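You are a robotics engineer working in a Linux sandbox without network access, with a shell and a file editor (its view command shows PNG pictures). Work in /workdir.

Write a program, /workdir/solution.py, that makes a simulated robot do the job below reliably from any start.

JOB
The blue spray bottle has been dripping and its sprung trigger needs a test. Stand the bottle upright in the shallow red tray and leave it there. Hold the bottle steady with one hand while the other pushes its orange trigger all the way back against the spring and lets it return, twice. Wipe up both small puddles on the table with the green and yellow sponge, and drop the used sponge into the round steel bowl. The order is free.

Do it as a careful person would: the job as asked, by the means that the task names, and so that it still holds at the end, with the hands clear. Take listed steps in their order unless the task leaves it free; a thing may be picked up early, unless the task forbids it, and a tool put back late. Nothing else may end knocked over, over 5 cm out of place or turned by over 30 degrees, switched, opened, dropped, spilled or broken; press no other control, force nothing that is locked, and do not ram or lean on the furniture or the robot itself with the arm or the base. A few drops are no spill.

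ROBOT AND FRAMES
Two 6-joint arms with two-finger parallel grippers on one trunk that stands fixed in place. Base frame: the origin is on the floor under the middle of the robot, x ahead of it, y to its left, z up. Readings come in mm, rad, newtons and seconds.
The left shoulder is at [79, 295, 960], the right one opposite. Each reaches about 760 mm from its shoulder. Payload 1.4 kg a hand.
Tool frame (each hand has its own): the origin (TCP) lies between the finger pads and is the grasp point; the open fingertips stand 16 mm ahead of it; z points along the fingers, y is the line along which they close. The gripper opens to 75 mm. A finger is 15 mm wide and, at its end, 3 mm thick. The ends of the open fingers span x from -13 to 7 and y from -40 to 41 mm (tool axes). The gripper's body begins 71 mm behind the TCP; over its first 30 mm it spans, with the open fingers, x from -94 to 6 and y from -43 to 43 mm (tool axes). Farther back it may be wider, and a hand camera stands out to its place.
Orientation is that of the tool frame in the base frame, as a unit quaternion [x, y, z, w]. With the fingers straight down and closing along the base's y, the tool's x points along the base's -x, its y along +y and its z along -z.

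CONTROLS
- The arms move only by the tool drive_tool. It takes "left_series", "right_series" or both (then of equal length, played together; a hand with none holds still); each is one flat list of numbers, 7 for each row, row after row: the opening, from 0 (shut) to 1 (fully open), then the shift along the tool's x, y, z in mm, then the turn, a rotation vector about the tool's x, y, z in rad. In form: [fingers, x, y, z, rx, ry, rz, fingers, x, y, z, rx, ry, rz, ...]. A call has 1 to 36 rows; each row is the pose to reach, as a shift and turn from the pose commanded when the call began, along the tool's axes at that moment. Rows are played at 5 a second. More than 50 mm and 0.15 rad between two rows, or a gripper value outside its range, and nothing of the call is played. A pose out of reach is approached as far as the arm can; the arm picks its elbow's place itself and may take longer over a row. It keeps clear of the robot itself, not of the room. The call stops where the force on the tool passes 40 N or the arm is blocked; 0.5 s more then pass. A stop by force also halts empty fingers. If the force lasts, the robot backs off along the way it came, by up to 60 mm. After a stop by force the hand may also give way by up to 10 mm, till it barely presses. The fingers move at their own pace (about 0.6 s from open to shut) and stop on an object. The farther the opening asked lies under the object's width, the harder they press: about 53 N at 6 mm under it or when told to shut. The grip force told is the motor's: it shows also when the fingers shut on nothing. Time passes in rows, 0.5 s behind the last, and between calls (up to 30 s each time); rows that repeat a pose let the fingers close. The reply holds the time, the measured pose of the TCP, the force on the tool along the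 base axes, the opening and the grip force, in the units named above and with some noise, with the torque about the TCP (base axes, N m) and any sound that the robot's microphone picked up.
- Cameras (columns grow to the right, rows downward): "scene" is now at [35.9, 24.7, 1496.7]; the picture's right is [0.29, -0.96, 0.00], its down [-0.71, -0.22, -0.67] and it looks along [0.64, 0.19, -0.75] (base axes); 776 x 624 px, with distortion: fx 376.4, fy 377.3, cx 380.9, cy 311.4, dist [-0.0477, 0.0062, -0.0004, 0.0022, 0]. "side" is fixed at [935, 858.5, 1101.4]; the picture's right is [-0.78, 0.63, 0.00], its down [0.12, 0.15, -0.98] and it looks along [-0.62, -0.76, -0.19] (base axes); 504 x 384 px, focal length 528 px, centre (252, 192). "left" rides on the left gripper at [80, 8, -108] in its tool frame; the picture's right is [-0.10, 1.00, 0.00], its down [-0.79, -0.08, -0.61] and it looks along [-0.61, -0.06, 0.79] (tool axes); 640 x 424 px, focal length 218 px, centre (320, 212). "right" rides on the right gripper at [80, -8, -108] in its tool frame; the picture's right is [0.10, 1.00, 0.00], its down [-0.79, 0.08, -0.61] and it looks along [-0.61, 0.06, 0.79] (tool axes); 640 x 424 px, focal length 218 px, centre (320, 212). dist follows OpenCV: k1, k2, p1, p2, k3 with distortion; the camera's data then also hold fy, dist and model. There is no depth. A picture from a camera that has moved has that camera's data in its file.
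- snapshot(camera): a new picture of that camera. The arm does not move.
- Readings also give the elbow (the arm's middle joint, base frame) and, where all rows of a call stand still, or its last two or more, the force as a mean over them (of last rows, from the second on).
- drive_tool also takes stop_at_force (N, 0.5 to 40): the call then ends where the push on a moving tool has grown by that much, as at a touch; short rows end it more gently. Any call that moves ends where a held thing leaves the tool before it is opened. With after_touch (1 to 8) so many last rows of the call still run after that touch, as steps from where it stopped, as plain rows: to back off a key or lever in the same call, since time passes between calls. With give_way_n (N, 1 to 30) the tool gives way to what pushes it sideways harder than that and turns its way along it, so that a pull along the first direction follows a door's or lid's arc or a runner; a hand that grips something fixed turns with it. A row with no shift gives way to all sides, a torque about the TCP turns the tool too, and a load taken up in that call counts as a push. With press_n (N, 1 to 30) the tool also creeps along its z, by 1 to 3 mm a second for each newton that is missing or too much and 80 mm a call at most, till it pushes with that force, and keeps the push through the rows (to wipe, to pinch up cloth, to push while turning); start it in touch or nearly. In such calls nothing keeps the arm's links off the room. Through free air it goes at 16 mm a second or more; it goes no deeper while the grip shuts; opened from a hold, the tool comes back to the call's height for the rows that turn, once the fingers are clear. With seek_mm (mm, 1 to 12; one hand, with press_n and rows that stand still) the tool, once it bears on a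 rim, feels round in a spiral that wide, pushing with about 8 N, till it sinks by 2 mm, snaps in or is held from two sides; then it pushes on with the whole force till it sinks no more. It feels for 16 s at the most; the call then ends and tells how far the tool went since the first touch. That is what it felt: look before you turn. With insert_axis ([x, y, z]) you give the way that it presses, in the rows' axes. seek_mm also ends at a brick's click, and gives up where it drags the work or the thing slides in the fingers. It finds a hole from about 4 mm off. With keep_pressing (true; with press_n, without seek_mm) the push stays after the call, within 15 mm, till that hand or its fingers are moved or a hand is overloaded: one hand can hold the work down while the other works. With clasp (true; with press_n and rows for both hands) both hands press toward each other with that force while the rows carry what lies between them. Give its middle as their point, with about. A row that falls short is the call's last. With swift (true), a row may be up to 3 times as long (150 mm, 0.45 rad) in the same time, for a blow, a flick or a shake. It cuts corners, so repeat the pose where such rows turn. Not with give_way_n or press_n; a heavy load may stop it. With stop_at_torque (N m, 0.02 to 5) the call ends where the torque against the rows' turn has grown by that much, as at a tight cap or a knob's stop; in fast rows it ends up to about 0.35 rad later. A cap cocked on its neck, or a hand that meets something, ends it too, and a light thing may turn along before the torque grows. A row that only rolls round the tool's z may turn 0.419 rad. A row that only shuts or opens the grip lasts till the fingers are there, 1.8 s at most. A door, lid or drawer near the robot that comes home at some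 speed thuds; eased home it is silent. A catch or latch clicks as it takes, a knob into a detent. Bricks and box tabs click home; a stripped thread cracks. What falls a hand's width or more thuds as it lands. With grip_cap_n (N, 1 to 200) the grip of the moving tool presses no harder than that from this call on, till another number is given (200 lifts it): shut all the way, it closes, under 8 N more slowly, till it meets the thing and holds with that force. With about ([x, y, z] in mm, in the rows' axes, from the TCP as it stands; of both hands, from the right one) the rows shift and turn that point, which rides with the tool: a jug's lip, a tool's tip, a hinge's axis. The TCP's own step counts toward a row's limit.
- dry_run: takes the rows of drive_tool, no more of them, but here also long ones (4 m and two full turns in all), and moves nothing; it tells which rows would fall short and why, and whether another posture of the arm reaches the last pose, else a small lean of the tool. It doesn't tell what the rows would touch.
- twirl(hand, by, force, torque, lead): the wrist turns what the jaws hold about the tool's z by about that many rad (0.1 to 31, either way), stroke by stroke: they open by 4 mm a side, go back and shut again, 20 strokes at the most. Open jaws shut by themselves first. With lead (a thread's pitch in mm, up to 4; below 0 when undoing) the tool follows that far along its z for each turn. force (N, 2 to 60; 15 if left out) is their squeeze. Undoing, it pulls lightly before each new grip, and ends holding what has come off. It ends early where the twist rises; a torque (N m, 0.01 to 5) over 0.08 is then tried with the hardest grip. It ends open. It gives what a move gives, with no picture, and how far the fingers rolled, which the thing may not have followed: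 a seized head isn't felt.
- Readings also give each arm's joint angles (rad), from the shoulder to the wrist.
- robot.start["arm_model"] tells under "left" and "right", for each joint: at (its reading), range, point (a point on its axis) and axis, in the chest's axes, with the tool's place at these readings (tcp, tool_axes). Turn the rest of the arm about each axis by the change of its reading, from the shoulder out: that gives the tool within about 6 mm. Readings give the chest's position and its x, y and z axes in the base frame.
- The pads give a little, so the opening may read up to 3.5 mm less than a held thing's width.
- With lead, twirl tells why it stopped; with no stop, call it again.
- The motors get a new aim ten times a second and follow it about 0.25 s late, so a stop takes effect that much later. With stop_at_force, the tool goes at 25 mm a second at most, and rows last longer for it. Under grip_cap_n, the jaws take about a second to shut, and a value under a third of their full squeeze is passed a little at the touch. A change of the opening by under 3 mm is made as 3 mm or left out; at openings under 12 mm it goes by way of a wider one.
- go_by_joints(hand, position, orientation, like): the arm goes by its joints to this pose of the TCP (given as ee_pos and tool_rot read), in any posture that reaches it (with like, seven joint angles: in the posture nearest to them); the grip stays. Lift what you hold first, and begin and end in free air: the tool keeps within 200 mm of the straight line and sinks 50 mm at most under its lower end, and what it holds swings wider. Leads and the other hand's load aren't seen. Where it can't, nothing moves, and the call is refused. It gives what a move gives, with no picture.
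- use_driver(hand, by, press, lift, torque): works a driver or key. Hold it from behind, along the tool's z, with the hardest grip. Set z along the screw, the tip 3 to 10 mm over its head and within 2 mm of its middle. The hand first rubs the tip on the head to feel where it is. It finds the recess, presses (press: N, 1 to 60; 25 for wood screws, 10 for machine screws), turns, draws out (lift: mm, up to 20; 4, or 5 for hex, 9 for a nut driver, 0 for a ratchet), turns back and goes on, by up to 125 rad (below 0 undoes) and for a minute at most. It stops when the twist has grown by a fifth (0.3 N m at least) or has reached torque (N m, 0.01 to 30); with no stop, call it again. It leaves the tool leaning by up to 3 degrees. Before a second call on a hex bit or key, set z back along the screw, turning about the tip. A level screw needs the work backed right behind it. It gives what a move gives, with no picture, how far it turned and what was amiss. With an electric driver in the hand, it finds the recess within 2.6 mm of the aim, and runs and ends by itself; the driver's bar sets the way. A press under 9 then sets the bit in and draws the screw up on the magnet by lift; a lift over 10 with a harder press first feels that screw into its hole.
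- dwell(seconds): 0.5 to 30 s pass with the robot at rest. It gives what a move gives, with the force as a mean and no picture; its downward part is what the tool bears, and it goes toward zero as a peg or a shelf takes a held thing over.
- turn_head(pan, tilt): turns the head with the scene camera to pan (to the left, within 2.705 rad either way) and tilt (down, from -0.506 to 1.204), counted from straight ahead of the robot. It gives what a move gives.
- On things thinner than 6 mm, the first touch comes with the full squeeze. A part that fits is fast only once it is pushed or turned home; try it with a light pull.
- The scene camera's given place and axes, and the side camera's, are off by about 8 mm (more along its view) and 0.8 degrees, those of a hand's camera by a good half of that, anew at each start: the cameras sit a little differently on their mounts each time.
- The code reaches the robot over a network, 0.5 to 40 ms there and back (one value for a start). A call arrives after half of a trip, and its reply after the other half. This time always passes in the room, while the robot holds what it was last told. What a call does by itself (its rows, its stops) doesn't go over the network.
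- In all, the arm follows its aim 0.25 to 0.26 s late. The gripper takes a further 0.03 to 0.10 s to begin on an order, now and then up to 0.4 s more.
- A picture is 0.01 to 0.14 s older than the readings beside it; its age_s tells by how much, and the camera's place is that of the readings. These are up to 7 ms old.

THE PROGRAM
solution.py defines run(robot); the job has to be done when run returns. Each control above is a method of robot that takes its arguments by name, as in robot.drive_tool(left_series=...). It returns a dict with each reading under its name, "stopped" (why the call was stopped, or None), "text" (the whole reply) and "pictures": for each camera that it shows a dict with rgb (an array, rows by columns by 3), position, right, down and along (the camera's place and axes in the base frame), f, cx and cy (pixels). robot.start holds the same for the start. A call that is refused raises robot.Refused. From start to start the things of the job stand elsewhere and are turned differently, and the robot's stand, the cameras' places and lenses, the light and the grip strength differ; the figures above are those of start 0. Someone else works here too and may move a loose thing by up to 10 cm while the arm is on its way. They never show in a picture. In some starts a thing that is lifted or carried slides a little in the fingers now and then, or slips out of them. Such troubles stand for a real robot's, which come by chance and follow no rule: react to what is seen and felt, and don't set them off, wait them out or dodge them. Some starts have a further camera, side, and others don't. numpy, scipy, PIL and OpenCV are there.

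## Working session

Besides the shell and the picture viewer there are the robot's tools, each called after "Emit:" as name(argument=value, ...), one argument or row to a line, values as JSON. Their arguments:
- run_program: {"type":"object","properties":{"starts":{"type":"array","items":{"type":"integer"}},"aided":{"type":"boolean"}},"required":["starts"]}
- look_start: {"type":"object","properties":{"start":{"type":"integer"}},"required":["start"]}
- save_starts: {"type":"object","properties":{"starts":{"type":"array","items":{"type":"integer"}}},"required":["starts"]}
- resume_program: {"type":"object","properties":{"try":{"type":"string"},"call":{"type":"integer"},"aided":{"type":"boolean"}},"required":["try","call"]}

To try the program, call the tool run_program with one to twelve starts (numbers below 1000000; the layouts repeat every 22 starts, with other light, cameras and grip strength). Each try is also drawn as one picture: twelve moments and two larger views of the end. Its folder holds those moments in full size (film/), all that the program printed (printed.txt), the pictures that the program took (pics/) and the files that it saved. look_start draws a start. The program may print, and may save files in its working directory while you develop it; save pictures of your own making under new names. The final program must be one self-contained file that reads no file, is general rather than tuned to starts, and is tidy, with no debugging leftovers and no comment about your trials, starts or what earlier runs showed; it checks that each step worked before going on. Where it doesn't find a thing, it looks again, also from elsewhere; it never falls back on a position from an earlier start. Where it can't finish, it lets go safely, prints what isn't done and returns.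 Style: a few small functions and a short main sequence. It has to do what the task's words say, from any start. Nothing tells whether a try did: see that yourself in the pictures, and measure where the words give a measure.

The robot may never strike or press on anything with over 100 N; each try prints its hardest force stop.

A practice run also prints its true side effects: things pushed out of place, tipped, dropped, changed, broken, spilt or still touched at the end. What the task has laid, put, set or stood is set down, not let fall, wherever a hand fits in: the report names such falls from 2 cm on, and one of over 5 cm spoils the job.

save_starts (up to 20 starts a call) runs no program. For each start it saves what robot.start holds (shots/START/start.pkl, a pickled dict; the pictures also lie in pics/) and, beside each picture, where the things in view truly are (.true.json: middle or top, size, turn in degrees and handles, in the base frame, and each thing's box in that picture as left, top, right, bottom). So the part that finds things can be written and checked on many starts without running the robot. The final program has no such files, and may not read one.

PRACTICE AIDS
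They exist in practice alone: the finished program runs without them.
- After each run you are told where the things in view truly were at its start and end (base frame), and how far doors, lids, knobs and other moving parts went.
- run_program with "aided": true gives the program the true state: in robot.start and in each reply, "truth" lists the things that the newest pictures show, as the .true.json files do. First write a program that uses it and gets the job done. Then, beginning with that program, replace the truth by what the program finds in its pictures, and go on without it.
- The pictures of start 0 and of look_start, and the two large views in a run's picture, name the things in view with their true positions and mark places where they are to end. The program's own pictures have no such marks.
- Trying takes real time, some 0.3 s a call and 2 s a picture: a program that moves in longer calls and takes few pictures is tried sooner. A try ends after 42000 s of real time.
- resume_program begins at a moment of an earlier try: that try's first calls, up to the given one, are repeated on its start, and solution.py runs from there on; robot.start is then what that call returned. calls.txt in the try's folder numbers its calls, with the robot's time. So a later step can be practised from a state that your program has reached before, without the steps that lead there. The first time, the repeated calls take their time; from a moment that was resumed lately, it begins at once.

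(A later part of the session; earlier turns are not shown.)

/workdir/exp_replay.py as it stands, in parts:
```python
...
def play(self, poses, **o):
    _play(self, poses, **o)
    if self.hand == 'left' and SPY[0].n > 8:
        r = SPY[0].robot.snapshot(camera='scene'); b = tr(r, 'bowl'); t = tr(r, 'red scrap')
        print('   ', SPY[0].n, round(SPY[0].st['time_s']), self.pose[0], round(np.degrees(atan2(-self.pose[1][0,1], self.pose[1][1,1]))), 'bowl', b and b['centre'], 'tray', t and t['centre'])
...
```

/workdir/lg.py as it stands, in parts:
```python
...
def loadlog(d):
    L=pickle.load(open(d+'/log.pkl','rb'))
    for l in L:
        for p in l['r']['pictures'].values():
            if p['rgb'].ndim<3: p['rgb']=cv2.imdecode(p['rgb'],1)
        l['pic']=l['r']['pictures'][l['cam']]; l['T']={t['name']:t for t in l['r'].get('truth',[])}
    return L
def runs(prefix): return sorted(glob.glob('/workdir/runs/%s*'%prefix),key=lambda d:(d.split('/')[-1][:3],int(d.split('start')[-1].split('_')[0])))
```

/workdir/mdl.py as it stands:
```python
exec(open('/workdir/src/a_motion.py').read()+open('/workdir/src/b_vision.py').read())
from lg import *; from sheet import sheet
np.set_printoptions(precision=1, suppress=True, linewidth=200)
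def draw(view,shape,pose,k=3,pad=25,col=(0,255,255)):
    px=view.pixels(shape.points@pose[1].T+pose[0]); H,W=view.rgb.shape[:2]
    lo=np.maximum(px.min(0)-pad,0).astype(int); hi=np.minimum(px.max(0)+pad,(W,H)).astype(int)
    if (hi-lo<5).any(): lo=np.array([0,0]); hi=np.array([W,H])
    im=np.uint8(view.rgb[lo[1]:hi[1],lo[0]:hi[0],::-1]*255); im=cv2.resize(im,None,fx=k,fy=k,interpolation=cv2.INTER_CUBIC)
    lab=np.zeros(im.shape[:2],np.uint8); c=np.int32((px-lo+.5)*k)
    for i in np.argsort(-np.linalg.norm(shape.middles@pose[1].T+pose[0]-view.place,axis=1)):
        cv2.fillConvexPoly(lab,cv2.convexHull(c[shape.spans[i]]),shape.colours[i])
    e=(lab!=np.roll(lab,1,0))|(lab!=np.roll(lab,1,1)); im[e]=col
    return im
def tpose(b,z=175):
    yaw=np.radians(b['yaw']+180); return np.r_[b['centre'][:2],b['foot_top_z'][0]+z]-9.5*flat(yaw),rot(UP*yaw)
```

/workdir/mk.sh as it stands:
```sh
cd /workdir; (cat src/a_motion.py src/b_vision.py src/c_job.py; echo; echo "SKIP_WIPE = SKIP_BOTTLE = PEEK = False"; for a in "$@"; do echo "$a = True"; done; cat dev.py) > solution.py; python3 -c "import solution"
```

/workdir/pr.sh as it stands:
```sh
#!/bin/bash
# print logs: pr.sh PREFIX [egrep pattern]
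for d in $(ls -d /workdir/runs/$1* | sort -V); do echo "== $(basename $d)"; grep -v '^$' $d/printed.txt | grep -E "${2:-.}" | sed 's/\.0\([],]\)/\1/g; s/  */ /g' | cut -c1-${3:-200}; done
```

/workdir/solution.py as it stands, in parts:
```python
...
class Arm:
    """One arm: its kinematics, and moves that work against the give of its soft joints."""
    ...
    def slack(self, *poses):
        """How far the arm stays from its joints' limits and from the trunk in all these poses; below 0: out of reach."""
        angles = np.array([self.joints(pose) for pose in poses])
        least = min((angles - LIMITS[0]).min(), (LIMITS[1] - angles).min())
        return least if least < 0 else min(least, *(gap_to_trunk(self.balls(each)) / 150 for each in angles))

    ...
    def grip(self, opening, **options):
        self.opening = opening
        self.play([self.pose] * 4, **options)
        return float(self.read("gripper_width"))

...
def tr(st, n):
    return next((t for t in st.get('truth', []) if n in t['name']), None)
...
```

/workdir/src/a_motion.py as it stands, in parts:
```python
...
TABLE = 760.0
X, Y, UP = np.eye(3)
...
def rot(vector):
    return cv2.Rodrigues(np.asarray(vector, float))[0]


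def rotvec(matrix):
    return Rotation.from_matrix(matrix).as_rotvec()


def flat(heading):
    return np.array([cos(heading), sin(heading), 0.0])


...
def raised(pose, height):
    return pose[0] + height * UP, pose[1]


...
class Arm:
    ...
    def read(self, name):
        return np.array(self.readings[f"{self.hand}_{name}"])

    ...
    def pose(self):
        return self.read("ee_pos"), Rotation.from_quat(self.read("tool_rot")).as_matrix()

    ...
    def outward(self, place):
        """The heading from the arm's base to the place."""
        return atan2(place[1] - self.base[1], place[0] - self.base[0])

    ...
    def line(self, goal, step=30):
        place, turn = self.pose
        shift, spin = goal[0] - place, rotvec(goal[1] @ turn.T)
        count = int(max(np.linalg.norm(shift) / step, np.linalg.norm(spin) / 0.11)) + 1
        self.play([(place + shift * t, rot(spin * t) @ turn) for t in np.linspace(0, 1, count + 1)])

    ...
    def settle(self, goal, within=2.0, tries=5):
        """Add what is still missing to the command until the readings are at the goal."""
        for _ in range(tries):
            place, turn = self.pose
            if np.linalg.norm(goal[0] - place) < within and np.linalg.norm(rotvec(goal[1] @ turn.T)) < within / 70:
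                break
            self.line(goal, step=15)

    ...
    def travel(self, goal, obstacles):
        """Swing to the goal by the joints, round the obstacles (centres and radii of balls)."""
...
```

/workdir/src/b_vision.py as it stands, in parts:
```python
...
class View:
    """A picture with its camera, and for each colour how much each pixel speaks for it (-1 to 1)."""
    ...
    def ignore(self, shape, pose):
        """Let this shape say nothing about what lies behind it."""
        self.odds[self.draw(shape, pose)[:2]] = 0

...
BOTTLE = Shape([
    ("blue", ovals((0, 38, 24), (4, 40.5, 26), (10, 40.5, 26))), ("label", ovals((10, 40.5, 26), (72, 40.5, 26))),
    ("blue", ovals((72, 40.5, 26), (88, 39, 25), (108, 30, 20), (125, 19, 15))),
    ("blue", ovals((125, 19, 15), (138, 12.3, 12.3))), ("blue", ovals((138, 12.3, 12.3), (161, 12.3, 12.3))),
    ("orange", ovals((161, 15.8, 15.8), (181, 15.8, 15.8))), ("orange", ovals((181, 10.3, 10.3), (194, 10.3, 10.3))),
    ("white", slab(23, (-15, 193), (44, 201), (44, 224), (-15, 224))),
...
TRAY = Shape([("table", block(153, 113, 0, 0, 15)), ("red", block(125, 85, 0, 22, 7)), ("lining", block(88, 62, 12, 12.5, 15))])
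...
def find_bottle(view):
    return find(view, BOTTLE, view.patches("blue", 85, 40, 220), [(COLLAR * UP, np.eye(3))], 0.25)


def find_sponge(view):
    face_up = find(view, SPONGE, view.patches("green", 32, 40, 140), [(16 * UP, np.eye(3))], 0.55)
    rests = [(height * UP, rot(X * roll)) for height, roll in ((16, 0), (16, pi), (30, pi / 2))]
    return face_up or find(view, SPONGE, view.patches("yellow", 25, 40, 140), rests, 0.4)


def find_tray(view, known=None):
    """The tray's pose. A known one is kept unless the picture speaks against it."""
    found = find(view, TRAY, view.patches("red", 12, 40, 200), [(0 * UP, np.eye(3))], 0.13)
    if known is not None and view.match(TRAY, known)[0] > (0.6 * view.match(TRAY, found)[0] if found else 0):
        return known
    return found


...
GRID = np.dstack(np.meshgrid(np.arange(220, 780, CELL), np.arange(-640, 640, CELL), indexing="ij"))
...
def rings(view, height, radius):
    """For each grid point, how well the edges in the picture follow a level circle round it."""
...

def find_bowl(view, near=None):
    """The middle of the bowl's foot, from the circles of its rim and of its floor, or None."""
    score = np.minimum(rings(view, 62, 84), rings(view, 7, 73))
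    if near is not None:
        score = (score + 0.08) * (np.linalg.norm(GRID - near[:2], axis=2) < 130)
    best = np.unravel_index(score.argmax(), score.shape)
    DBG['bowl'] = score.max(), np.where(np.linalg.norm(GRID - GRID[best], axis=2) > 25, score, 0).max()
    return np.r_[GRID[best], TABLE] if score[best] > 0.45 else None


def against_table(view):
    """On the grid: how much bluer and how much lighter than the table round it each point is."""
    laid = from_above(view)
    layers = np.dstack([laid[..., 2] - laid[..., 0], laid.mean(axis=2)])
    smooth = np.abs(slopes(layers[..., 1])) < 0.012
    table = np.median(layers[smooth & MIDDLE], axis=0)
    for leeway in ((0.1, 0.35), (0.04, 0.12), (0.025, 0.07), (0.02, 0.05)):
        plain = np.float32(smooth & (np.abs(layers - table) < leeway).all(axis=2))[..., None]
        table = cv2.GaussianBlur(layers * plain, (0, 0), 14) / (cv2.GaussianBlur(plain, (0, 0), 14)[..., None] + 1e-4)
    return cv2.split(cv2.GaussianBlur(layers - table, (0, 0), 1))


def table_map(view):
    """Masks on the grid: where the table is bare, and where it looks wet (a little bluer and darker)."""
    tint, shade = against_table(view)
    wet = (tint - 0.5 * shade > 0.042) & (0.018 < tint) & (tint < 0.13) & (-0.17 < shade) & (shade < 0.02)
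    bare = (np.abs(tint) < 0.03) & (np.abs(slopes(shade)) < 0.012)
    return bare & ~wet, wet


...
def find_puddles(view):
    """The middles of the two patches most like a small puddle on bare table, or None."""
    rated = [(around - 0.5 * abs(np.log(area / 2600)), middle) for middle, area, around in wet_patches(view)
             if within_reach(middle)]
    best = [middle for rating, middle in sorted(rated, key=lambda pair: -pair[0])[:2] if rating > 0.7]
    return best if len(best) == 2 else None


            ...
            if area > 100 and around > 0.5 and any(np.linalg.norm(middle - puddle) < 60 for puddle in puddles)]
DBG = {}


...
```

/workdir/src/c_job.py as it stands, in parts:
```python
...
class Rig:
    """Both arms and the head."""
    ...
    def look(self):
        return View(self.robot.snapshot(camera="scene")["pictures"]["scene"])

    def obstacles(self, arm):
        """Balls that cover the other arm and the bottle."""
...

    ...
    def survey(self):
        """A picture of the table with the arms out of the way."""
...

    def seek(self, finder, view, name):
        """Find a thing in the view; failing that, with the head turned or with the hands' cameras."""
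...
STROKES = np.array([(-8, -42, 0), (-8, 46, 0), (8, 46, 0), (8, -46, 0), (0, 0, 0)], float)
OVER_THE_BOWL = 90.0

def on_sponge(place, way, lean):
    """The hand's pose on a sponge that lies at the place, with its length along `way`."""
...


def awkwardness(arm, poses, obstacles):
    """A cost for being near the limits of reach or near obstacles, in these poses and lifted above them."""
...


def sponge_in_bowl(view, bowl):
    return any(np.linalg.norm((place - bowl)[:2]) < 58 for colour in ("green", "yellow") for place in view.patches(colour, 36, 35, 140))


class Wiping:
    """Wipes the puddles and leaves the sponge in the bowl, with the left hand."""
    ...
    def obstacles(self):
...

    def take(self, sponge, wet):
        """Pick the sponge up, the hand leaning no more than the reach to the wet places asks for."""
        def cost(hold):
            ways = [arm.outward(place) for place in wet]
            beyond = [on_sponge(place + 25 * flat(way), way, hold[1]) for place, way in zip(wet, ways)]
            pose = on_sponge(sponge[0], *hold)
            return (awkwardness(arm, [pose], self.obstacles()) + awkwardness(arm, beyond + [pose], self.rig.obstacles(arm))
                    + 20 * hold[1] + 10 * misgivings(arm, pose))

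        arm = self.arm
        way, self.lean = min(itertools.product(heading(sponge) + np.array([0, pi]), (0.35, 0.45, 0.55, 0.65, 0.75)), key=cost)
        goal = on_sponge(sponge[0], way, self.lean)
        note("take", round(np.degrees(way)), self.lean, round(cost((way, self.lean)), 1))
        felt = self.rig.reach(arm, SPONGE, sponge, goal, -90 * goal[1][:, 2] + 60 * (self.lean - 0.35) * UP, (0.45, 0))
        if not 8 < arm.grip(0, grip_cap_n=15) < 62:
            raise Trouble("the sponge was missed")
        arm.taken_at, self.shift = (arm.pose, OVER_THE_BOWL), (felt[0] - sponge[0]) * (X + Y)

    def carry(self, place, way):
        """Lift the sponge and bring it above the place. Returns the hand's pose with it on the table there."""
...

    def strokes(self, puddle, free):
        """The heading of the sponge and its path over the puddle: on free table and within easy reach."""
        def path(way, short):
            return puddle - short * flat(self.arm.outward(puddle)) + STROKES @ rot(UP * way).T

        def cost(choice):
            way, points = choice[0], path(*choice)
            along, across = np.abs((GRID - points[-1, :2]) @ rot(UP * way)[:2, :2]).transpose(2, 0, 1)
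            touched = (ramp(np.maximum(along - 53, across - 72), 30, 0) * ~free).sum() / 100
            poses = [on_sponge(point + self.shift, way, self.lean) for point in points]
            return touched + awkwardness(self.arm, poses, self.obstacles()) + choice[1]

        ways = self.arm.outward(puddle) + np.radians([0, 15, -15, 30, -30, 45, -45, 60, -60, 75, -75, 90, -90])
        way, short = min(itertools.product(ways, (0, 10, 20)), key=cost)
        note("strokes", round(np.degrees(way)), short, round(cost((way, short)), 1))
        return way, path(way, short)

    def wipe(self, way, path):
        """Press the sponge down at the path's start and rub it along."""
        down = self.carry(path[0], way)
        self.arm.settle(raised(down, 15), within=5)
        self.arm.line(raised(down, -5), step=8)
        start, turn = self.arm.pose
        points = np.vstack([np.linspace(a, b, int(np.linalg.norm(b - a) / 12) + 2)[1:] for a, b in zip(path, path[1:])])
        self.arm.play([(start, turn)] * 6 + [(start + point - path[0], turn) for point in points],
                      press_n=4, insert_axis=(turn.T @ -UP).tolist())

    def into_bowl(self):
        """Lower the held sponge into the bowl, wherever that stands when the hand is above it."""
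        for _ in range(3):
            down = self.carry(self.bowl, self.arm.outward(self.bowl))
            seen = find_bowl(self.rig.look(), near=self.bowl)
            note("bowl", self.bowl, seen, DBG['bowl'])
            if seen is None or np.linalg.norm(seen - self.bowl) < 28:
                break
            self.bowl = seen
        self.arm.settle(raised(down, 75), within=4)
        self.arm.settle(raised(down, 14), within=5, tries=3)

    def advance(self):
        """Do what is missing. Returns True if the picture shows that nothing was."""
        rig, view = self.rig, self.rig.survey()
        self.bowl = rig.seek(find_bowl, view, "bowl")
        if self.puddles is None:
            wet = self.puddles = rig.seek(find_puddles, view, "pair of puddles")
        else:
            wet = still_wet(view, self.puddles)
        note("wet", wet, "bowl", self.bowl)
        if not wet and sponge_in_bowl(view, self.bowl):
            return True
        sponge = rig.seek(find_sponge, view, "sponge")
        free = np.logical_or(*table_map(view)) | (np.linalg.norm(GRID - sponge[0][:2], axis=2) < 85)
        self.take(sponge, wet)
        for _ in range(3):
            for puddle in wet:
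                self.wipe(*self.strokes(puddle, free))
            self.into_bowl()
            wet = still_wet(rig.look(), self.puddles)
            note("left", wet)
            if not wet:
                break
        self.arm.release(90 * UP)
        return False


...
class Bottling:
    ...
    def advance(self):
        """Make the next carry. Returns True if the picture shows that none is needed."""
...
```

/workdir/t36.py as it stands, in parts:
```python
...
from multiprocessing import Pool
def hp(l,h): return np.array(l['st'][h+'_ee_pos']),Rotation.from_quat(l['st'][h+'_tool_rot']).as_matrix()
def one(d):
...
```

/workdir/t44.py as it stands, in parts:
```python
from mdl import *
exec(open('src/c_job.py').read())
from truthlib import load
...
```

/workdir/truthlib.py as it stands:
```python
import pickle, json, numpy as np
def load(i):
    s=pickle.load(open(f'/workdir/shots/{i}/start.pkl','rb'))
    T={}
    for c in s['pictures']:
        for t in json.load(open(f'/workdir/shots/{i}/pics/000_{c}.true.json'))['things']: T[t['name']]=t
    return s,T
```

View /workdir/v/b.png

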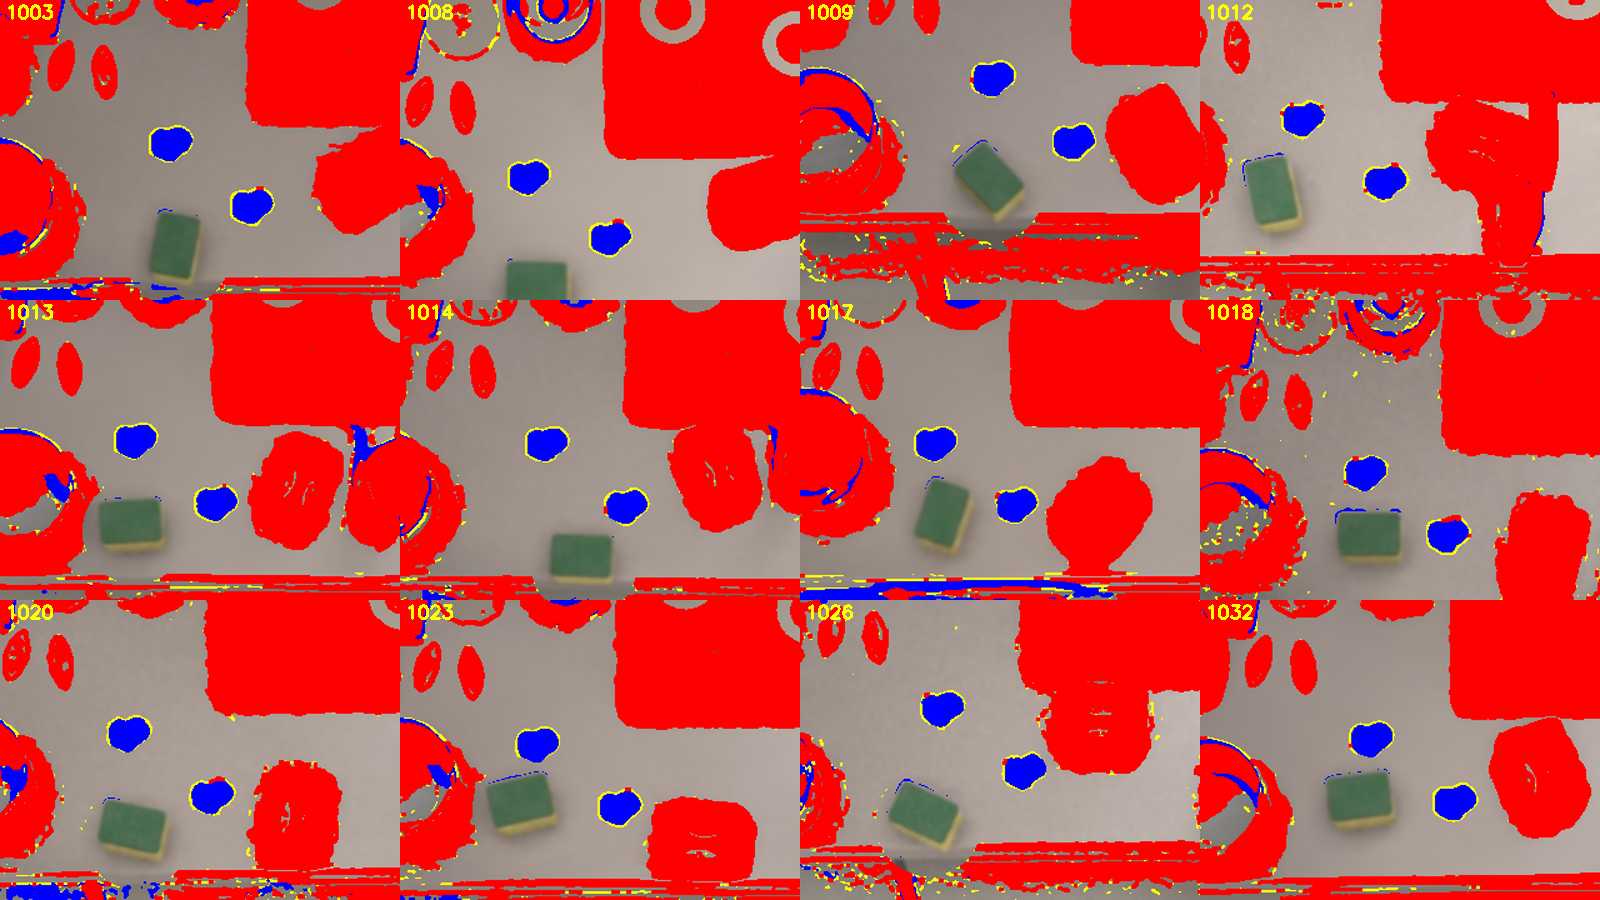

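```bash
cd /workdir && cp -r src src_v4 && python3 - <<'E'
import re
p='src/b_vision.py'; s=open(p).read()
a=s.index('def find_bowl('); b=s.index('def against_table')
s=s[:a]+'''def bowl_circles(view):
    """For each grid point, how well the picture shows the rim and the floor of a bowl that stands there."""
    return np.array([rings(view, 62, 84), rings(view, 7, 73)])


def find_bowl(view):
    """The middle of the bowl's foot, or None."""
    score = bowl_circles(view).min(axis=0)
    best = np.unravel_index(score.argmax(), score.shape)
    return np.r_[GRID[best], TABLE] if score[best] > 0.45 else None


def bowl_stands_at(view, place):
    """Whether what shows of the bowl beside the hand fits this place."""
    score = bowl_circles(view).mean(axis=0)[np.linalg.norm(GRID - place[:2], axis=2) < 12].max()
    note("bowl", place, round(score, 2))
    return score > 0.36


'''+s[b:]
s=s.replace('DBG = {}\n','')
open(p,'w').write(s)

p='src/c_job.py'; s=open(p).read()
a=s.index('    def strokes(self'); b=s.index('    def wipe(self')
s=s[:a]+'''    def strokes(self, puddle, things):
        """The heading of the sponge and its path over the puddle: clear of the things and within easy reach."""
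        def path(way, along, across):
            return puddle + (STROKES + (along, across, 0)) @ rot(UP * way).T

        def cost(choice):
            (way, along, across), points = choice, path(*choice)
            room = (np.abs((things - points[-1, :2]) @ rot(UP * way)[:2, :2]) - SWEPT).max(axis=1).min(initial=20)
            poses = [on_sponge(point + self.shift, way, self.lean) for point in points[:4]]
            return awkwardness(self.arm, poses, self.obstacles()) - 0.5 * room + 0.03 * along ** 2 + 0.1 * abs(across)

        ways = self.arm.outward(puddle) + np.radians([0, 15, -15, 30, -30, 45, -45, 60, -60, 75, -75, 90, -90])
        choice = min(itertools.product(ways, (0, -10, 10, -20), (0, -22, 22)), key=cost)
        note("strokes", round(np.degrees(choice[0])), choice[1:], round(cost(choice) + 10, 1))
        return choice[0], path(*choice)

'''+s[b:]
s=s.replace('OVER_THE_BOWL = 90.0','SWEPT, OVER_THE_BOWL = (53, 76), 90.0')
a=s.index('    def into_bowl(self'); b=s.index('    def advance(self')
s=s[:a]+'''    def into_bowl(self):
        """Lower the held sponge into the bowl. If that has left its place, draw the hand aside to find it anew."""
        rig, arm = self.rig, self.arm
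        down = self.carry(self.bowl, arm.outward(self.bowl))
        for _ in range(3):
            if bowl_stands_at(rig.look(), self.bowl):
                break
            self.bowl = rig.seek(find_bowl, rig.survey(), "bowl")
            down = on_sponge(self.bowl + self.shift, arm.outward(self.bowl), self.lean)
            arm.travel(raised(down, OVER_THE_BOWL + 30), rig.obstacles(arm))
            arm.settle(raised(down, OVER_THE_BOWL), within=5)
        arm.settle(raised(down, 75), within=4)
        arm.settle(raised(down, 14), within=5, tries=3)

'''+s[b:]
s=s.replace('''        free = np.logical_or(*table_map(view)) | (np.linalg.norm(GRID - sponge[0][:2], axis=2) < 85)
        self.take(sponge, wet)''','''        things = things_beside(view, sponge)
        self.take(sponge, wet + [self.bowl])''')
s=s.replace('self.strokes(puddle, free)','self.strokes(puddle, things)')
s=s.replace('''def sponge_in_bowl(''','''def things_beside(view, sponge):
    """The grid points that show neither the table, dry or wet, nor the sponge."""
    free = np.logical_or(*table_map(view)) | (np.linalg.norm(GRID - sponge[0][:2], axis=2) < 85)
    return GRID[cv2.morphologyEx(np.uint8(~free), cv2.MORPH_OPEN, np.ones((7, 7))) > 0][::3]


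def sponge_in_bowl(''')
s=s.replace('''    def take(self, sponge, wet):
        """Pick the sponge up, the hand leaning no more than the reach to the wet places asks for."""
        def cost(hold):
            ways = [arm.outward(place) for place in wet]
            beyond = [on_sponge(place + 25 * flat(way), way, hold[1]) for place, way in zip(wet, ways)]''','''    def take(self, sponge, places):
        """Pick the sponge up, the hand leaning no more than the reach to the places asks for."""
        def cost(hold):
            ways = [arm.outward(place) for place in places]
            beyond = [on_sponge(place + 25 * flat(way), way, hold[1]) for place, way in zip(places, ways)]''')
open(p,'w').write(s)
E
cat > t45.py <<'E'
from mdl import *
import sys,time
exec(open('src/c_job.py').read())
from truthlib import load
out=[]
def note(*a): out.append(a[1:])
class Rb: start=load(0)[0]
rig=Rig(Rb)
for a in rig.arms:
    a.readings[a.hand+'_ee_pos']=a.home[0]; a.readings[a.hand+'_tool_rot']=Rotation.from_matrix(a.home[1]).as_quat()
seen=set()
for r in runs('022')+runs('019')+runs('016')+runs('013')+runs('012'):
    n=int(r.split('start')[-1])%22
    if n in seen: continue
    L=loadlog(r); l=next(l for l in L[1:] if l['cam']=='scene'); v=View(l['pic']); seen.add(n)
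    rig.bottle=find_bottle(v); v.ignore(BOTTLE,rig.bottle); w=Wiping(rig); w.bowl=find_bowl(v); wet=find_puddles(v); sp=find_sponge(v); tray=find_tray(v)
    if wet is None or sp is None: seen.discard(n); continue
    class Stop(Exception): pass
    def reach(*a): raise Stop
    rig.reach=reach; out.clear()
    try: w.take(sp,wet+[w.bowl])
    except Stop: pass
    w.shift=np.zeros(3); th=things_beside(v,sp); T=TRAY.points[TRAY.spans[1]]; T=np.vstack([np.linspace(a,b,12) for a in T for b in T[::3]])@tray[1].T+tray[0]
    B=w.bowl+np.array([78*flat(t) for t in np.arange(60)*pi/30]); t0=time.time()
    for p in wet:
        way,path=w.strokes(p,th)
        out.append([round((np.abs((P[:,:2] - path[-1, :2]) @ rot(UP * way)[:2, :2]) - SWEPT).max(axis=1).min()) for P in (T,B)])
    print(n,str(out).replace('np.float64',''),round(time.time()-t0,1))
E
python3 t45.py
```

```text
13 [(-11, 0.45, (9.0)), (-68, (0, 0), (0.0)), [72, 231], (-20, (0, 0), (0.0)), [173, 83]] 0.8
18 [(268, 0.35, (7.0)), (1, (0, -22), (2.2)), [206, 64], (-35, (0, 0), (0.0)), [74, 129]] 0.9
19 [(43, 0.75, (112.4)), (-5, (0, 22), (13.8)), [12, 203], (-19, (0, 0), (0.0)), [135, 84]] 0.7
0 [(12, 0.45, (9.0)), (-70, (0, 0), (0.0)), [40, 194], (-7, (0, 0), (0.0)), [146, 66]] 0.8
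1 [(274, 0.35, (45.6)), (-92, (-10, 0), (8.2)), [29, 151], (2, (0, -22), (6.6)), [99, 38]] 0.8
2 [(268, 0.35, (7.0)), (-15, (0, 0), (0.0)), [133, 68], (-64, (0, 0), (0.0)), [55, 204]] 0.8
5 [(-20, 0.35, (7.0)), (-14, (10, -22), (11.2)), [123, 30], (-92, (-10, 0), (8.8)), [24, 166]] 0.8
6 [(271, 0.35, (13.6)), (-21, (0, 0), (0.0)), [189, 47], (-86, (0, 0), (0.0)), [38, 210]] 0.8
8 [(258, 0.35, (7.0)), (-16, (0, 22), (4.9)), [40, 164], (-12, (0, 0), (0.0)), [172, 53]] 0.7
11 [(284, 0.35, (38.8)), (-93, (-10, 0), (9.3)), [27, 183], (1, (0, 0), (0.2)), [120, 40]] 0.7
14 [(65, 0.55, (11.0)), (-13, (0, 0), (0.0)), [109, 94], (-60, (-10, 0), (10.0)), [25, 225]] 0.7
20 [(278, 0.45, (27.6)), (-68, (0, 0), (2.0)), [45, 225], (-19, (0, 0), (0.0)), [129, 81]] 0.7
4 [(27, 0.35, (7.0)), (-87, (-10, 0), (3.0)), [38, 254], (-8, (0, 0), (0.0)), [156, 91]] 0.7
17 [(23, 0.55, (11.0)), (-14, (0, 0), (0.0)), [141, 86], (-91, (-10, -22), (10.4)), [23, 240]] 0.6
3 [(268, 0.35, (7.0)), (-89, (0, 0), (0.0)), [42, 219], (-9, (0, 0), (0.0)), [170, 55]] 0.7
7 [(2, 0.55, (17.7)), (-5, (-10, -22), (5.2)), [103, 45], (-81, (-10, -22), (14.5)), [29, 167]] 0.6
12 [(-10, 0.35, (7.0)), (-48, (0, 0), (0.4)), [39, 141], (-14, (0, 0), (0.0)), [134, 59]] 0.7
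16 [(0, 0.35, (7.0)), (7, (0, 0), (0.0)), [116, 55], (-103, (-10, 0), (6.3)), [40, 186]] 0.7
9 [(-1, 0.35, (15.1)), (-93, (-10, -22), (8.0)), [32, 183], (1, (0, 0), (0.0)), [128, 42]] 0.6
10 [(6, 0.35, (10.7)), (-76, (0, 0), (0.0)), [42, 166], (18, (-10, 0), (3.0)), [111, 46]] 0.7
15 [(360, 0.35, (7.0)), (-13, (0, 0), (0.8)), [164, 34], (-78, (0, 0), (0.0)), [40, 186]] 0.8
21 [(50, 0.35, (7.0)), (3, (0, -22), (2.7)), [144, 50], (13, (0, 0), (0.0)), [55, 143]] 0.8
```

```bash
cd /workdir && ./pr.sh 024_start1026 | head -40 | cut -c1-170; cat exp_replay.py
```

```text
== 024_start1026
c7 p4 t6 wet [array([505.2, 39.7, 760. ]), array([605.2, 171.4, 760. ])] bowl [462. 436. 760.]
c7 p4 t6 take 65 0.55 11.0
c9 p5 t10 reach left [-4.5 7.5 -0.3] [-1.6 1.2 -1.1] 0.53 | B [469, -279, 872] 2.0 tilt 0 z 760.0
 10 12 [415.8 180.3 829.1] 65 bowl [460, 445, 791] tray [572, -72, 771]
 11 12 [411. 183.5 824.7] 64 bowl [460, 445, 791] tray [572, -72, 771]
c12 p6 t12 reach left [-0. 0.1 0.6] [-0.2 -0.1 -0.1] 0.47 | B [469, -279, 872] 2.0 tilt 0 z 760.0
 13 14 [412.6 186.9 820. ] 64 bowl [460, 445, 791] tray [572, -72, 771]
 14 15 [414.1 190.7 809. ] 64 bowl [460, 445, 791] tray [572, -72, 771]
 15 16 [414.1 194.8 799.1] 64 bowl [460, 445, 791] tray [572, -72, 771]
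 16 16 [416.9 196.2 794.5] 64 bowl [460, 445, 791] tray [572, -72, 771]
 17 17 [417. 200.4 784.3] 64 bowl [460, 445, 791] tray [572, -72, 771]
c17 p6 t17 reached [1.1 0.7 1. ] | B [469, -279, 872] 2.0 tilt 0 z 760.0
 18 22 [417. 200.9 783.9] 64 bowl [460, 445, 791] tray [572, -72, 771]
c18 p6 t22 strokes -60 0 5.2
 19 25 [414.2 202.4 867.2] 64 bowl [460, 445, 791] tray [572, -72, 771]
 20 26 [422.4 181.3 869.8] 47 bowl [460, 445, 791] tray [572, -72, 771]
 21 27 [427.9 154.2 869.8] 28 bowl [460, 445, 791] tray [572, -72, 771]
 22 28 [434.9 129.4 870.6] 11 bowl [460, 445, 791] tray [572, -72, 771]
 23 30 [437.5 106.5 872.4] -7 bowl [460, 445, 791] tray [572, -72, 771]
 24 31 [446.6 81.1 875.4] -25 bowl [460, 445, 791] tray [572, -72, 771]
 25 32 [454.4 57. 875.4] -43 bowl [460, 445, 791] tray [572, -72, 771]
 26 33 [461.2 33.5 874.9] -60 bowl [460, 445, 791] tray [572, -72, 771]
 27 35 [461.9 32.1 804.5] -61 bowl [460, 445, 791] tray [572, -72, 771]
 28 36 [461.9 31.5 786.9] -61 bowl [460, 445, 791] tray [572, -72, 771]
 29 42 [514.8 27.4 779.5] -62 bowl [460, 445, 791] tray [566, -86, 771]
c29 p6 t42 strokes -13 0 1.6
 30 44 [502.2 40.5 828.3] -61 bowl [460, 445, 791] tray [566, -86, 771]
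 31 46 [516.2 29.8 877.5] -61 bowl [460, 445, 791] tray [566, -86, 771]
 32 47 [535.3 62.2 878.6] -46 bowl [460, 445, 791] tray [566, -86, 771]
 33 48 [562.7 102.4 886. ] -29 bowl [460, 445, 791] tray [566, -86, 771]
 34 50 [582.7 141.4 873.5] -13 bowl [460, 445, 791] tray [566, -86, 771]
 35 51 [585.6 140.9 805.6] -13 bowl [460, 445, 791] tray [566, -86, 771]
 36 52 [584.1 140.3 800.8] -13 bowl [460, 445, 791] tray [566, -86, 771]
 37 53 [585.8 139.8 787.2] -13 bowl [460, 445, 791] tray [566, -86, 771]
 38 59 [621.2 163.6 780.2] -14 bowl [460, 445, 791] tray [566, -86, 771]
 39 61 [602.3 174.1 831.1] -13 bowl [460, 445, 791] tray [566, -86, 771]
 40 63 [620.9 167.8 873.5] -13 bowl [460, 445, 791] tray [566, -86, 771]
 41 64 [596.4 210.5 879. ] -8 bowl [460, 445, 791] tray [566, -86, 771]
 42 65 [567.1 259.8 873.8] -2 bowl [460, 445, 791] tray [566, -86, 771]
_play = Arm.play
def play(self, poses, **o):
    _play(self, poses, **o)
    if self.hand == 'left' and SPY[0].n > 8:
        r = SPY[0].robot.snapshot(camera='scene'); b = tr(r, 'bowl'); t = tr(r, 'red scrap')
        print('   ', SPY[0].n, round(SPY[0].st['time_s']), self.pose[0], round(np.degrees(atan2(-self.pose[1][0,1], self.pose[1][1,1]))), 'bowl', b and b['centre'], 'tray', t and t['centre'])
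Arm.play = play
```

```bash
cd /workdir && python3 - <<'E'
p='src/c_job.py'; s=open(p).read()
a=s.index('    def wipe(self'); b=s.index('    def into_bowl(self')
s=s[:a]+'''    def wipe(self, way, path):
        """Press the sponge down at the path's start and rub it along, each leg aimed from where the hand has got to."""
        down = self.carry(path[0], way)
        self.arm.settle(raised(down, 15), within=5)
        self.arm.line(raised(down, -5), step=8)
        for point in path:
            start, turn = self.arm.pose
            leg = np.linspace(start, np.r_[(point + self.shift)[:2], start[2]], 9)
            self.arm.play([(place, turn) for place in leg], press_n=4, insert_axis=(turn.T @ -UP).tolist())
            note("leg", (self.arm.pose[0] - point - self.shift) @ rot(UP * way), self.arm.read("ft_force"), np.degrees(rotvec(self.arm.pose[1] @ down[1].T) @ rot(UP * way)))

'''+s[b:]
open(p,'w').write(s)
E
bash mk.sh SKIP_BOTTLE
```

```text
(no output)
```

Emit:
run_program(
  starts=[1026,1013,1009,1023],
)

```text
start 1026: the program ran to its end; ended at 89 s after 66 calls; force stops 0; side effects: none; picture: runs/026_start1026/film.png
truly, at the start (base frame, mm): spray bottle middle [469.0, -279.0, 872.0], turned 2.0 degrees; red scrap tray middle [572.0, -72.0, 771.0], turned -94.0 degrees; glass cleaner bottle trigger middle [439.0, -280.0, 940.0], turned to -0.0 degrees (shut 0.0, open 20.0); sponge middle [420.0, 203.0, 776.0]; rinse bowl middle [460.0, 445.0, 791.0], turned 8.0 degrees; steel dish middle [500.0, -550.0, 771.0], turned -90.0 degrees; pierced flasher leaf middle [501.0, -550.0, 765.0], turned -88.0 degrees; spoilt leaf middle [555.0, -71.0, 765.0], turned -86.0 degrees
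truly, at the end (base frame, mm): spray bottle middle [469.0, -279.0, 872.0], turned 2.0 degrees; red scrap tray middle [572.0, -72.0, 771.0], turned -94.0 degrees; glass cleaner bottle trigger middle [439.0, -280.0, 940.0], turned to -0.0 degrees (shut 0.0, open 20.0); sponge middle [463.0, 444.0, 780.0]; rinse bowl middle [460.0, 445.0, 791.0], turned 8.0 degrees; steel dish middle [500.0, -550.0, 771.0], turned -90.0 degrees; pierced flasher leaf middle [501.0, -550.0, 765.0], turned -88.0 degrees
truly, parts that move: glass cleaner bottle trigger turns from 0 (shut) to 20 (open) degrees: -0 at the start, -0 to -0 on the way, -0 at the end

start 1013: the program ran to its end; ended at 86 s after 64 calls; force stops 0; side effects: none; picture: runs/026_start1013/film.png
truly, at the start (base frame, mm): spray bottle middle [453.0, -205.0, 872.0], turned -164.0 degrees; red scrap tray middle [473.0, -83.0, 771.0], turned 156.0 degrees; glass cleaner bottle trigger middle [483.0, -196.0, 940.0], turned to -0.0 degrees (shut 0.0, open 20.0); sponge middle [405.0, 180.0, 776.0]; rinse bowl middle [435.0, 344.0, 791.0], turned 175.0 degrees; steel dish middle [450.0, -550.0, 771.0], turned -90.0 degrees; pierced flasher leaf middle [451.0, -550.0, 765.0], turned -88.0 degrees; spoilt leaf middle [480.0, -67.0, 765.0], turned 164.0 degrees; spoilt leaf middle [466.0, -100.0, 765.0], turned -11.0 degrees
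truly, at the end (base frame, mm): spray bottle middle [453.0, -205.0, 872.0], turned -164.0 degrees; red scrap tray middle [473.0, -83.0, 771.0], turned 156.0 degrees; glass cleaner bottle trigger middle [483.0, -196.0, 940.0], turned to -0.0 degrees (shut 0.0, open 20.0); sponge middle [439.0, 343.0, 781.0]; rinse bowl middle [435.0, 344.0, 791.0], turned 175.0 degrees; steel dish middle [450.0, -550.0, 771.0], turned -90.0 degrees; pierced flasher leaf middle [451.0, -550.0, 765.0], turned -88.0 degrees
truly, parts that move: glass cleaner bottle trigger turns from 0 (shut) to 20 (open) degrees: -0 at the start, -0 to -0 on the way, -0 at the end

start 1009: the program ran to its end; ended at 188 s after 213 calls; force stops 0; side effects: sponge on the floor; picture: runs/026_start1009/film.png
truly, at the start (base frame, mm): spray bottle middle [464.0, -419.0, 872.0], turned 60.0 degrees; red scrap tray middle [547.0, -185.0, 771.0], turned -149.0 degrees; glass cleaner bottle trigger middle [448.0, -446.0, 940.0], turned to -0.0 degrees (shut 0.0, open 20.0); sponge middle [473.0, 81.0, 776.0]; rinse bowl middle [521.0, 329.0, 791.0], turned 88.0 degrees; spoilt leaf middle [538.0, -170.0, 765.0], turned -141.0 degrees; steel dish middle [550.0, -650.0, 771.0], turned -90.0 degrees; pierced flasher leaf middle [551.0, -650.0, 765.0], turned -88.0 degrees
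truly, at the end (base frame, mm): spray bottle middle [464.0, -419.0, 872.0], turned 60.0 degrees; red scrap tray middle [547.0, -185.0, 771.0], turned -149.0 degrees; glass cleaner bottle trigger middle [448.0, -446.0, 940.0], turned to -0.0 degrees (shut 0.0, open 20.0); sponge middle [337.0, -101.0, 16.0]; rinse bowl middle [521.0, 329.0, 791.0], turned 88.0 degrees
truly, parts that move: glass cleaner bottle trigger turns from 0 (shut) to 20 (open) degrees: -0 at the start, -0 to -0 on the way, -0 at the end

start 1023: the program ran to its end; ended at 86 s after 61 calls; force stops 0; side effects: none; picture: runs/026_start1023/film.png
truly, at the start (base frame, mm): spray bottle middle [434.0, -348.0, 872.0], turned -13.0 degrees; red scrap tray middle [391.0, -81.0, 771.0], turned 85.0 degrees; glass cleaner bottle trigger middle [404.0, -341.0, 940.0], turned to -0.0 degrees (shut 0.0, open 20.0); sponge middle [445.0, 199.0, 776.0]; rinse bowl middle [459.0, 372.0, 791.0], turned -92.0 degrees; steel dish middle [450.0, -550.0, 771.0], turned -90.0 degrees; spoilt leaf middle [372.0, -80.0, 765.0], turned -82.0 degrees; pierced flasher leaf middle [451.0, -550.0, 765.0], turned -88.0 degrees; spoilt leaf middle [408.0, -83.0, 765.0], turned 93.0 degrees
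truly, at the end (base frame, mm): spray bottle middle [434.0, -348.0, 872.0], turned -13.0 degrees; red scrap tray middle [391.0, -81.0, 771.0], turned 85.0 degrees; glass cleaner bottle trigger middle [404.0, -341.0, 940.0], turned to -0.0 degrees (shut 0.0, open 20.0); sponge middle [462.0, 374.0, 780.0]; rinse bowl middle [459.0, 372.0, 791.0], turned -92.0 degrees; steel dish middle [450.0, -550.0, 771.0], turned -90.0 degrees; pierced flasher leaf middle [451.0, -550.0, 765.0], turned -88.0 degrees
truly, parts that move: glass cleaner bottle trigger turns from 0 (shut) to 20 (open) degrees: -0 at the start, -0 to -0 on the way, -0 at the end; left tackle box latch turns from 0 (shut) to 80 (open) degrees: -0 at the start, -0 to -0 on the way, -0 at the end
```

```bash
cd /workdir && ./pr.sh 026_start1026 "leg|strokes|bowl" | cut -c1-110; ./pr.sh 026_start1013 "leg|strokes" | cut -c1-110;  ./pr.sh 026_start1009 | head -48 | cut -c1-120
```

```text
== 026_start1026
c7 p4 t6 wet [array([505.2, 39.8, 760. ]), array([605.2, 171.4, 760. ])] bowl [462. 436. 760.]
c20 p6 t23 strokes -60 (-10, 0) 9.5
c32 p6 t39 leg [ 3.3 1.5 24.4] [-0.9 -0.2 6.2] [ 0.7 -1.5 -0.1]
c33 p6 t41 leg [ 7.7 -14.8 23. ] [-8.4 0.9 5.8] [-1.7 -3.3 -1.3]
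c34 p6 t43 leg [-3.7 -1.7 22.1] [-9. 0.5 6. ] [-2.3 -2.5 -1. ]
c35 p6 t45 leg [11. 52.4 20.5] [5.6 1.3 4.7] [ 6.9 -5.9 1.8]
c36 p6 t48 leg [14.5 2.6 19.7] [ 6.7 -1.2 5. ] [ 8.5 -9. 1.5]
c36 p6 t48 strokes -13 (0, 0) 0.0
c44 p6 t60 leg [ 5. -0.4 23.3] [ 0.5 -0.3 5.3] [-0.2 -1.7 0.4]
c45 p6 t62 leg [ 11. -12.6 22.2] [-5.4 -2.4 5.2] [-2. -4.3 -1.3]
c46 p6 t64 leg [-1.7 -3. 20.7] [-5.8 -2.3 6.5] [-2.2 -4.3 -1.6]
c47 p6 t66 leg [ 6. 43. 20.3] [-4.9 5.3 6.2] [ 3.1 -5.1 2.2]
c48 p6 t69 leg [13. -2.8 19.1] [4. 1.9 6.5] [ 3.1 -7.9 2.3]
c57 p7 t79 bowl [462. 436. 760.] 0.45
c66 p9 t88 wet [] bowl [464. 438. 760.]
== 026_start1013
c22 p6 t25 strokes -92 (-10, 0) 8.1
c29 p6 t35 leg [ 1.3 1.9 24.1] [-0.2 0.7 6.6] [ 1. -0.6 0. ]
c30 p6 t37 leg [ 2.2 -20.8 22.2] [-12.1 4.2 7.3] [-2.9 -0.7 0. ]
c31 p6 t39 leg [-4.5 1.6 22.8] [-9. 3.8 5.6] [-2.8 -0.4 0. ]
c32 p6 t41 leg [ 6.6 63. 20.7] [8.1 0.2 6.3] [10. -2.6 0.5]
c33 p6 t44 leg [11.3 6.7 20.9] [ 6.7 -2.5 5.3] [12.2 -4.4 0. ]
c33 p6 t44 strokes 2 (0, -22) 6.6
c43 p6 t59 leg [ 2.3 -0.6 22.8] [ 3.1 -2. 6.1] [-0.3 -1. 0.1]
c44 p6 t61 leg [ 16.6 -27.2 18.6] [ 4.4 -5. 5.9] [-4.9 -5.1 -1.1]
c45 p6 t63 leg [ 2.5 -6.4 18.3] [ 2.6 -6.3 6.7] [-6.2 -6. -1.4]
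c46 p6 t65 leg [ 1.4 66.4 17.1] [-6.6 8.4 9.6] [ 4.1 -5. 3. ]
c47 p6 t67 leg [ 3.4 -8.7 17.4] [-0.6 5.9 7.9] [ 2.8 -5.7 2.6]
== 026_start1009
c7 p4 t7 wet [array([552.4, -38.4, 760. ]), array([653.1, 90.5, 760. ])] bowl [528. 344. 760.]
c7 p4 t7 take 44 0.75 112.6
c9 p5 t12 reach left [-2.4 0.9 -1.5] [ 0.2 3. -1.3] 0.43
c15 p6 t17 reach left [-1.3 -4.5 -0.2] [0.2 1. 0.3] 0.52
c26 p6 t26 reached [ 2.2 -1.2 3.4]
c27 p6 t30 strokes -65 (-10, 0) 11.6
c37 p6 t44 leg [ 5.5 2.6 14. ] [-2.4 1. 4.7] [ 1. -1.8 -0.1]
c38 p6 t47 leg [ 10.7 -10.5 12.6] [-10.5 1.8 6. ] [-0.1 -3.7 -1.8]
c39 p6 t49 leg [-0.6 -0.4 11.5] [-9.5 1.9 6.5] [-0.5 -3.9 -1.7]
c40 p6 t51 leg [ 8.2 52.2 7.7] [6.3 0.2 4.9] [ 8. -8. 1.6]
 STOP 41 stopped in row 8 (left hand): the arm was blocked (hand on something outside); the commanded pose is now the me
trouble: stopped in row 8 (left hand): the arm was blocked (hand on something outside); the commanded pose is now the me
c74 p6 t80 down [91.3 86. 78.1 69.1 62.5 52.9 46.6 38.1 28. 22.4 12.8 6.2 1.4 -2. -4.1 -5.4 -7. -8.5 -9.4 -9.9] [ 2.4 -0
 SOUND 78 ['heard: thud']
c79 p7 t87 wet [array([653.2, 90.2, 760. ])] bowl [528. 344. 760.]
trouble: the sponge was not found
c88 p13 t93 wet [array([652.8, 90.5, 760. ])] bowl [528. 344. 760.]
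trouble: the sponge was not found
c97 p19 t100 wet [array([653.5, 91.1, 760. ])] bowl [528. 344. 760.]
trouble: the sponge was not found
c106 p25 t107 wet [array([653.4, 90.9, 760. ])] bowl [530. 344. 760.]
trouble: the sponge was not found
c115 p31 t114 wet [array([653.2, 90.6, 760. ])] bowl [528. 344. 760.]
trouble: the sponge was not found
c124 p37 t120 wet [array([653.6, 90.5, 760. ])] bowl [528. 344. 760.]
trouble: the sponge was not found
c133 p43 t127 wet [array([653.3, 90.5, 760. ])] bowl [528. 344. 760.]
trouble: the sponge was not found
c142 p49 t134 wet [array([653.4, 90.2, 760. ])] bowl [528. 344. 760.]
trouble: the sponge was not found
c151 p55 t140 wet [array([653.1, 90.2, 760. ])] bowl [528. 344. 760.]
trouble: the sponge was not found
c160 p61 t147 wet [array([653.2, 90.8, 760. ])] bowl [528. 344. 760.]
trouble: the sponge was not found
c169 p67 t154 wet [array([653.4, 90.2, 760. ])] bowl [528. 344. 760.]
trouble: the sponge was not found
c178 p73 t161 wet [array([653. , 90.7, 760. ])] bowl [528. 344. 760.]
trouble: the sponge was not found
c187 p79 t167 wet [array([653.1, 90.9, 760. ])] bowl [528. 344. 760.]
trouble: the sponge was not found
c196 p85 t174 wet [array([653.5, 90.5, 760. ])] bowl [528. 344. 760.]
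trouble: the sponge was not found
c205 p91 t181 wet [array([653.1, 90.9, 760. ])] bowl [528. 344. 760.]
trouble: the sponge was not found
not done: wiping the puddles and putting the sponge in the bowl
calls 213 real 548
```

View /workdir/runs/026_start1009/film.png

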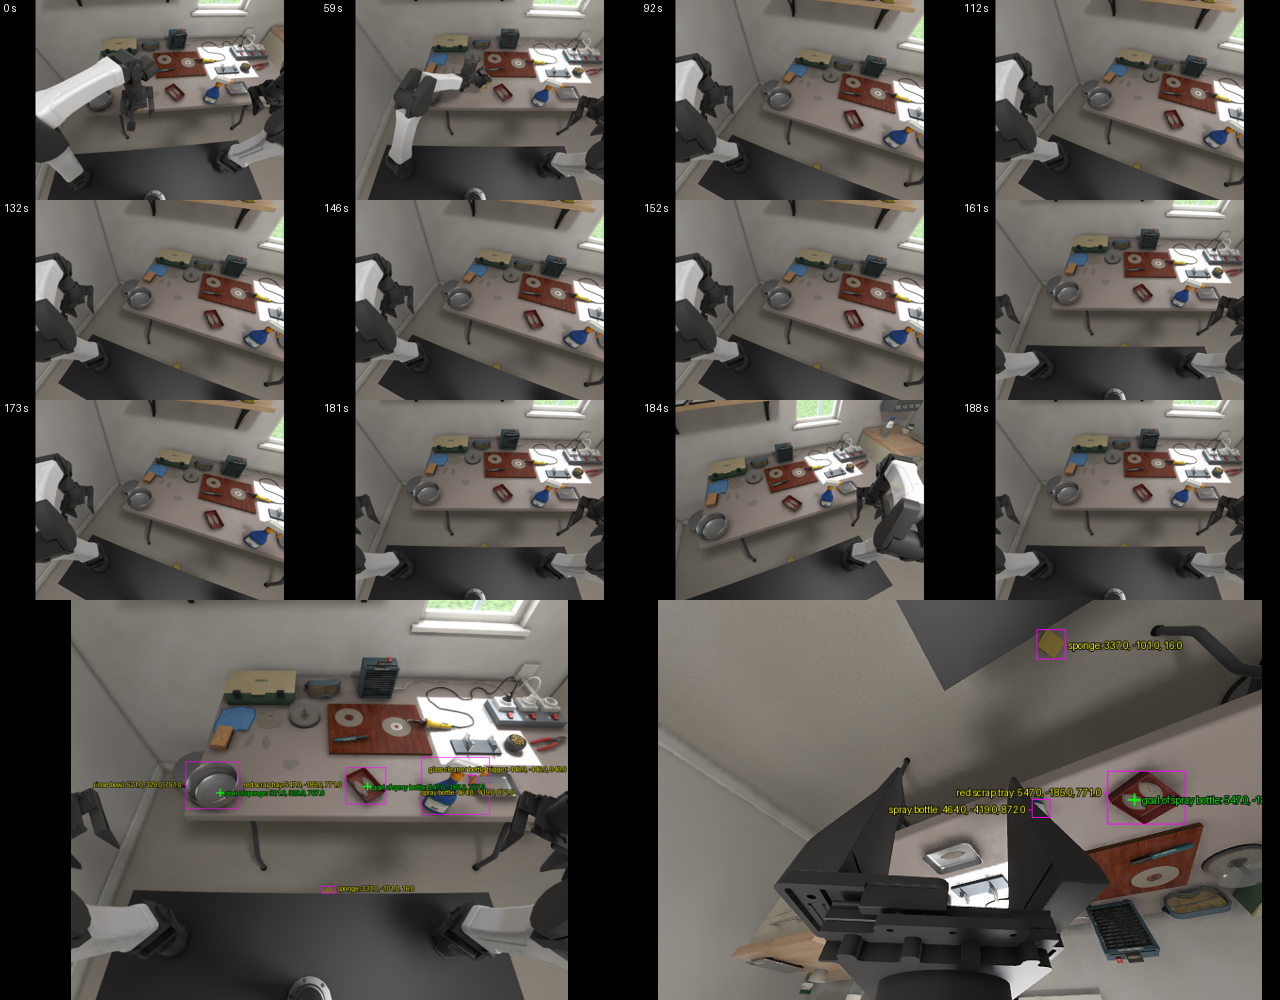

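```bash
cd /workdir && sed -n 72,80p runs/026_start1009/calls.txt; bash mk.sh && cat >> solution.py <<'E'

def _run(robot):
    rd = dict(robot.start)
    from types import SimpleNamespace
    rd.setdefault("arm_model", {"left": {"point": [np.array([60., 300, 0])]}})
    arm = Arm(robot, rd, "left"); arm.opening = 0
    def pk():
        robot.snapshot(camera="scene"); robot.snapshot(camera="left"); print(arm.pose[0], arm.read("gripper_width"), tr(robot.st, 'sponge'))
    pk()
    ways = -70 * arm.pose[1][:, 2], -90 * np.cross(arm.pose[1][:, 1], UP)
    away = max(ways, key=lambda away: min(0.1, arm.slack((arm.pose[0] + away, arm.pose[1])))); print(away)
    place, turn = arm.pose
    arm.grip(1); pk()
    arm.line((place + away * 0.3, turn), step=15); pk()
    arm.line((place + away, turn), step=20); pk()
E
```

```text
72 78.8 s drive_tool
73 79.5 s drive_tool
74 80.3 s drive_tool
75 81.6 s drive_tool
76 82.5 s drive_tool
77 83.9 s drive_tool
78 87.0 s drive_tool
79 87.1 s snapshot
80 90.1 s turn_head
```

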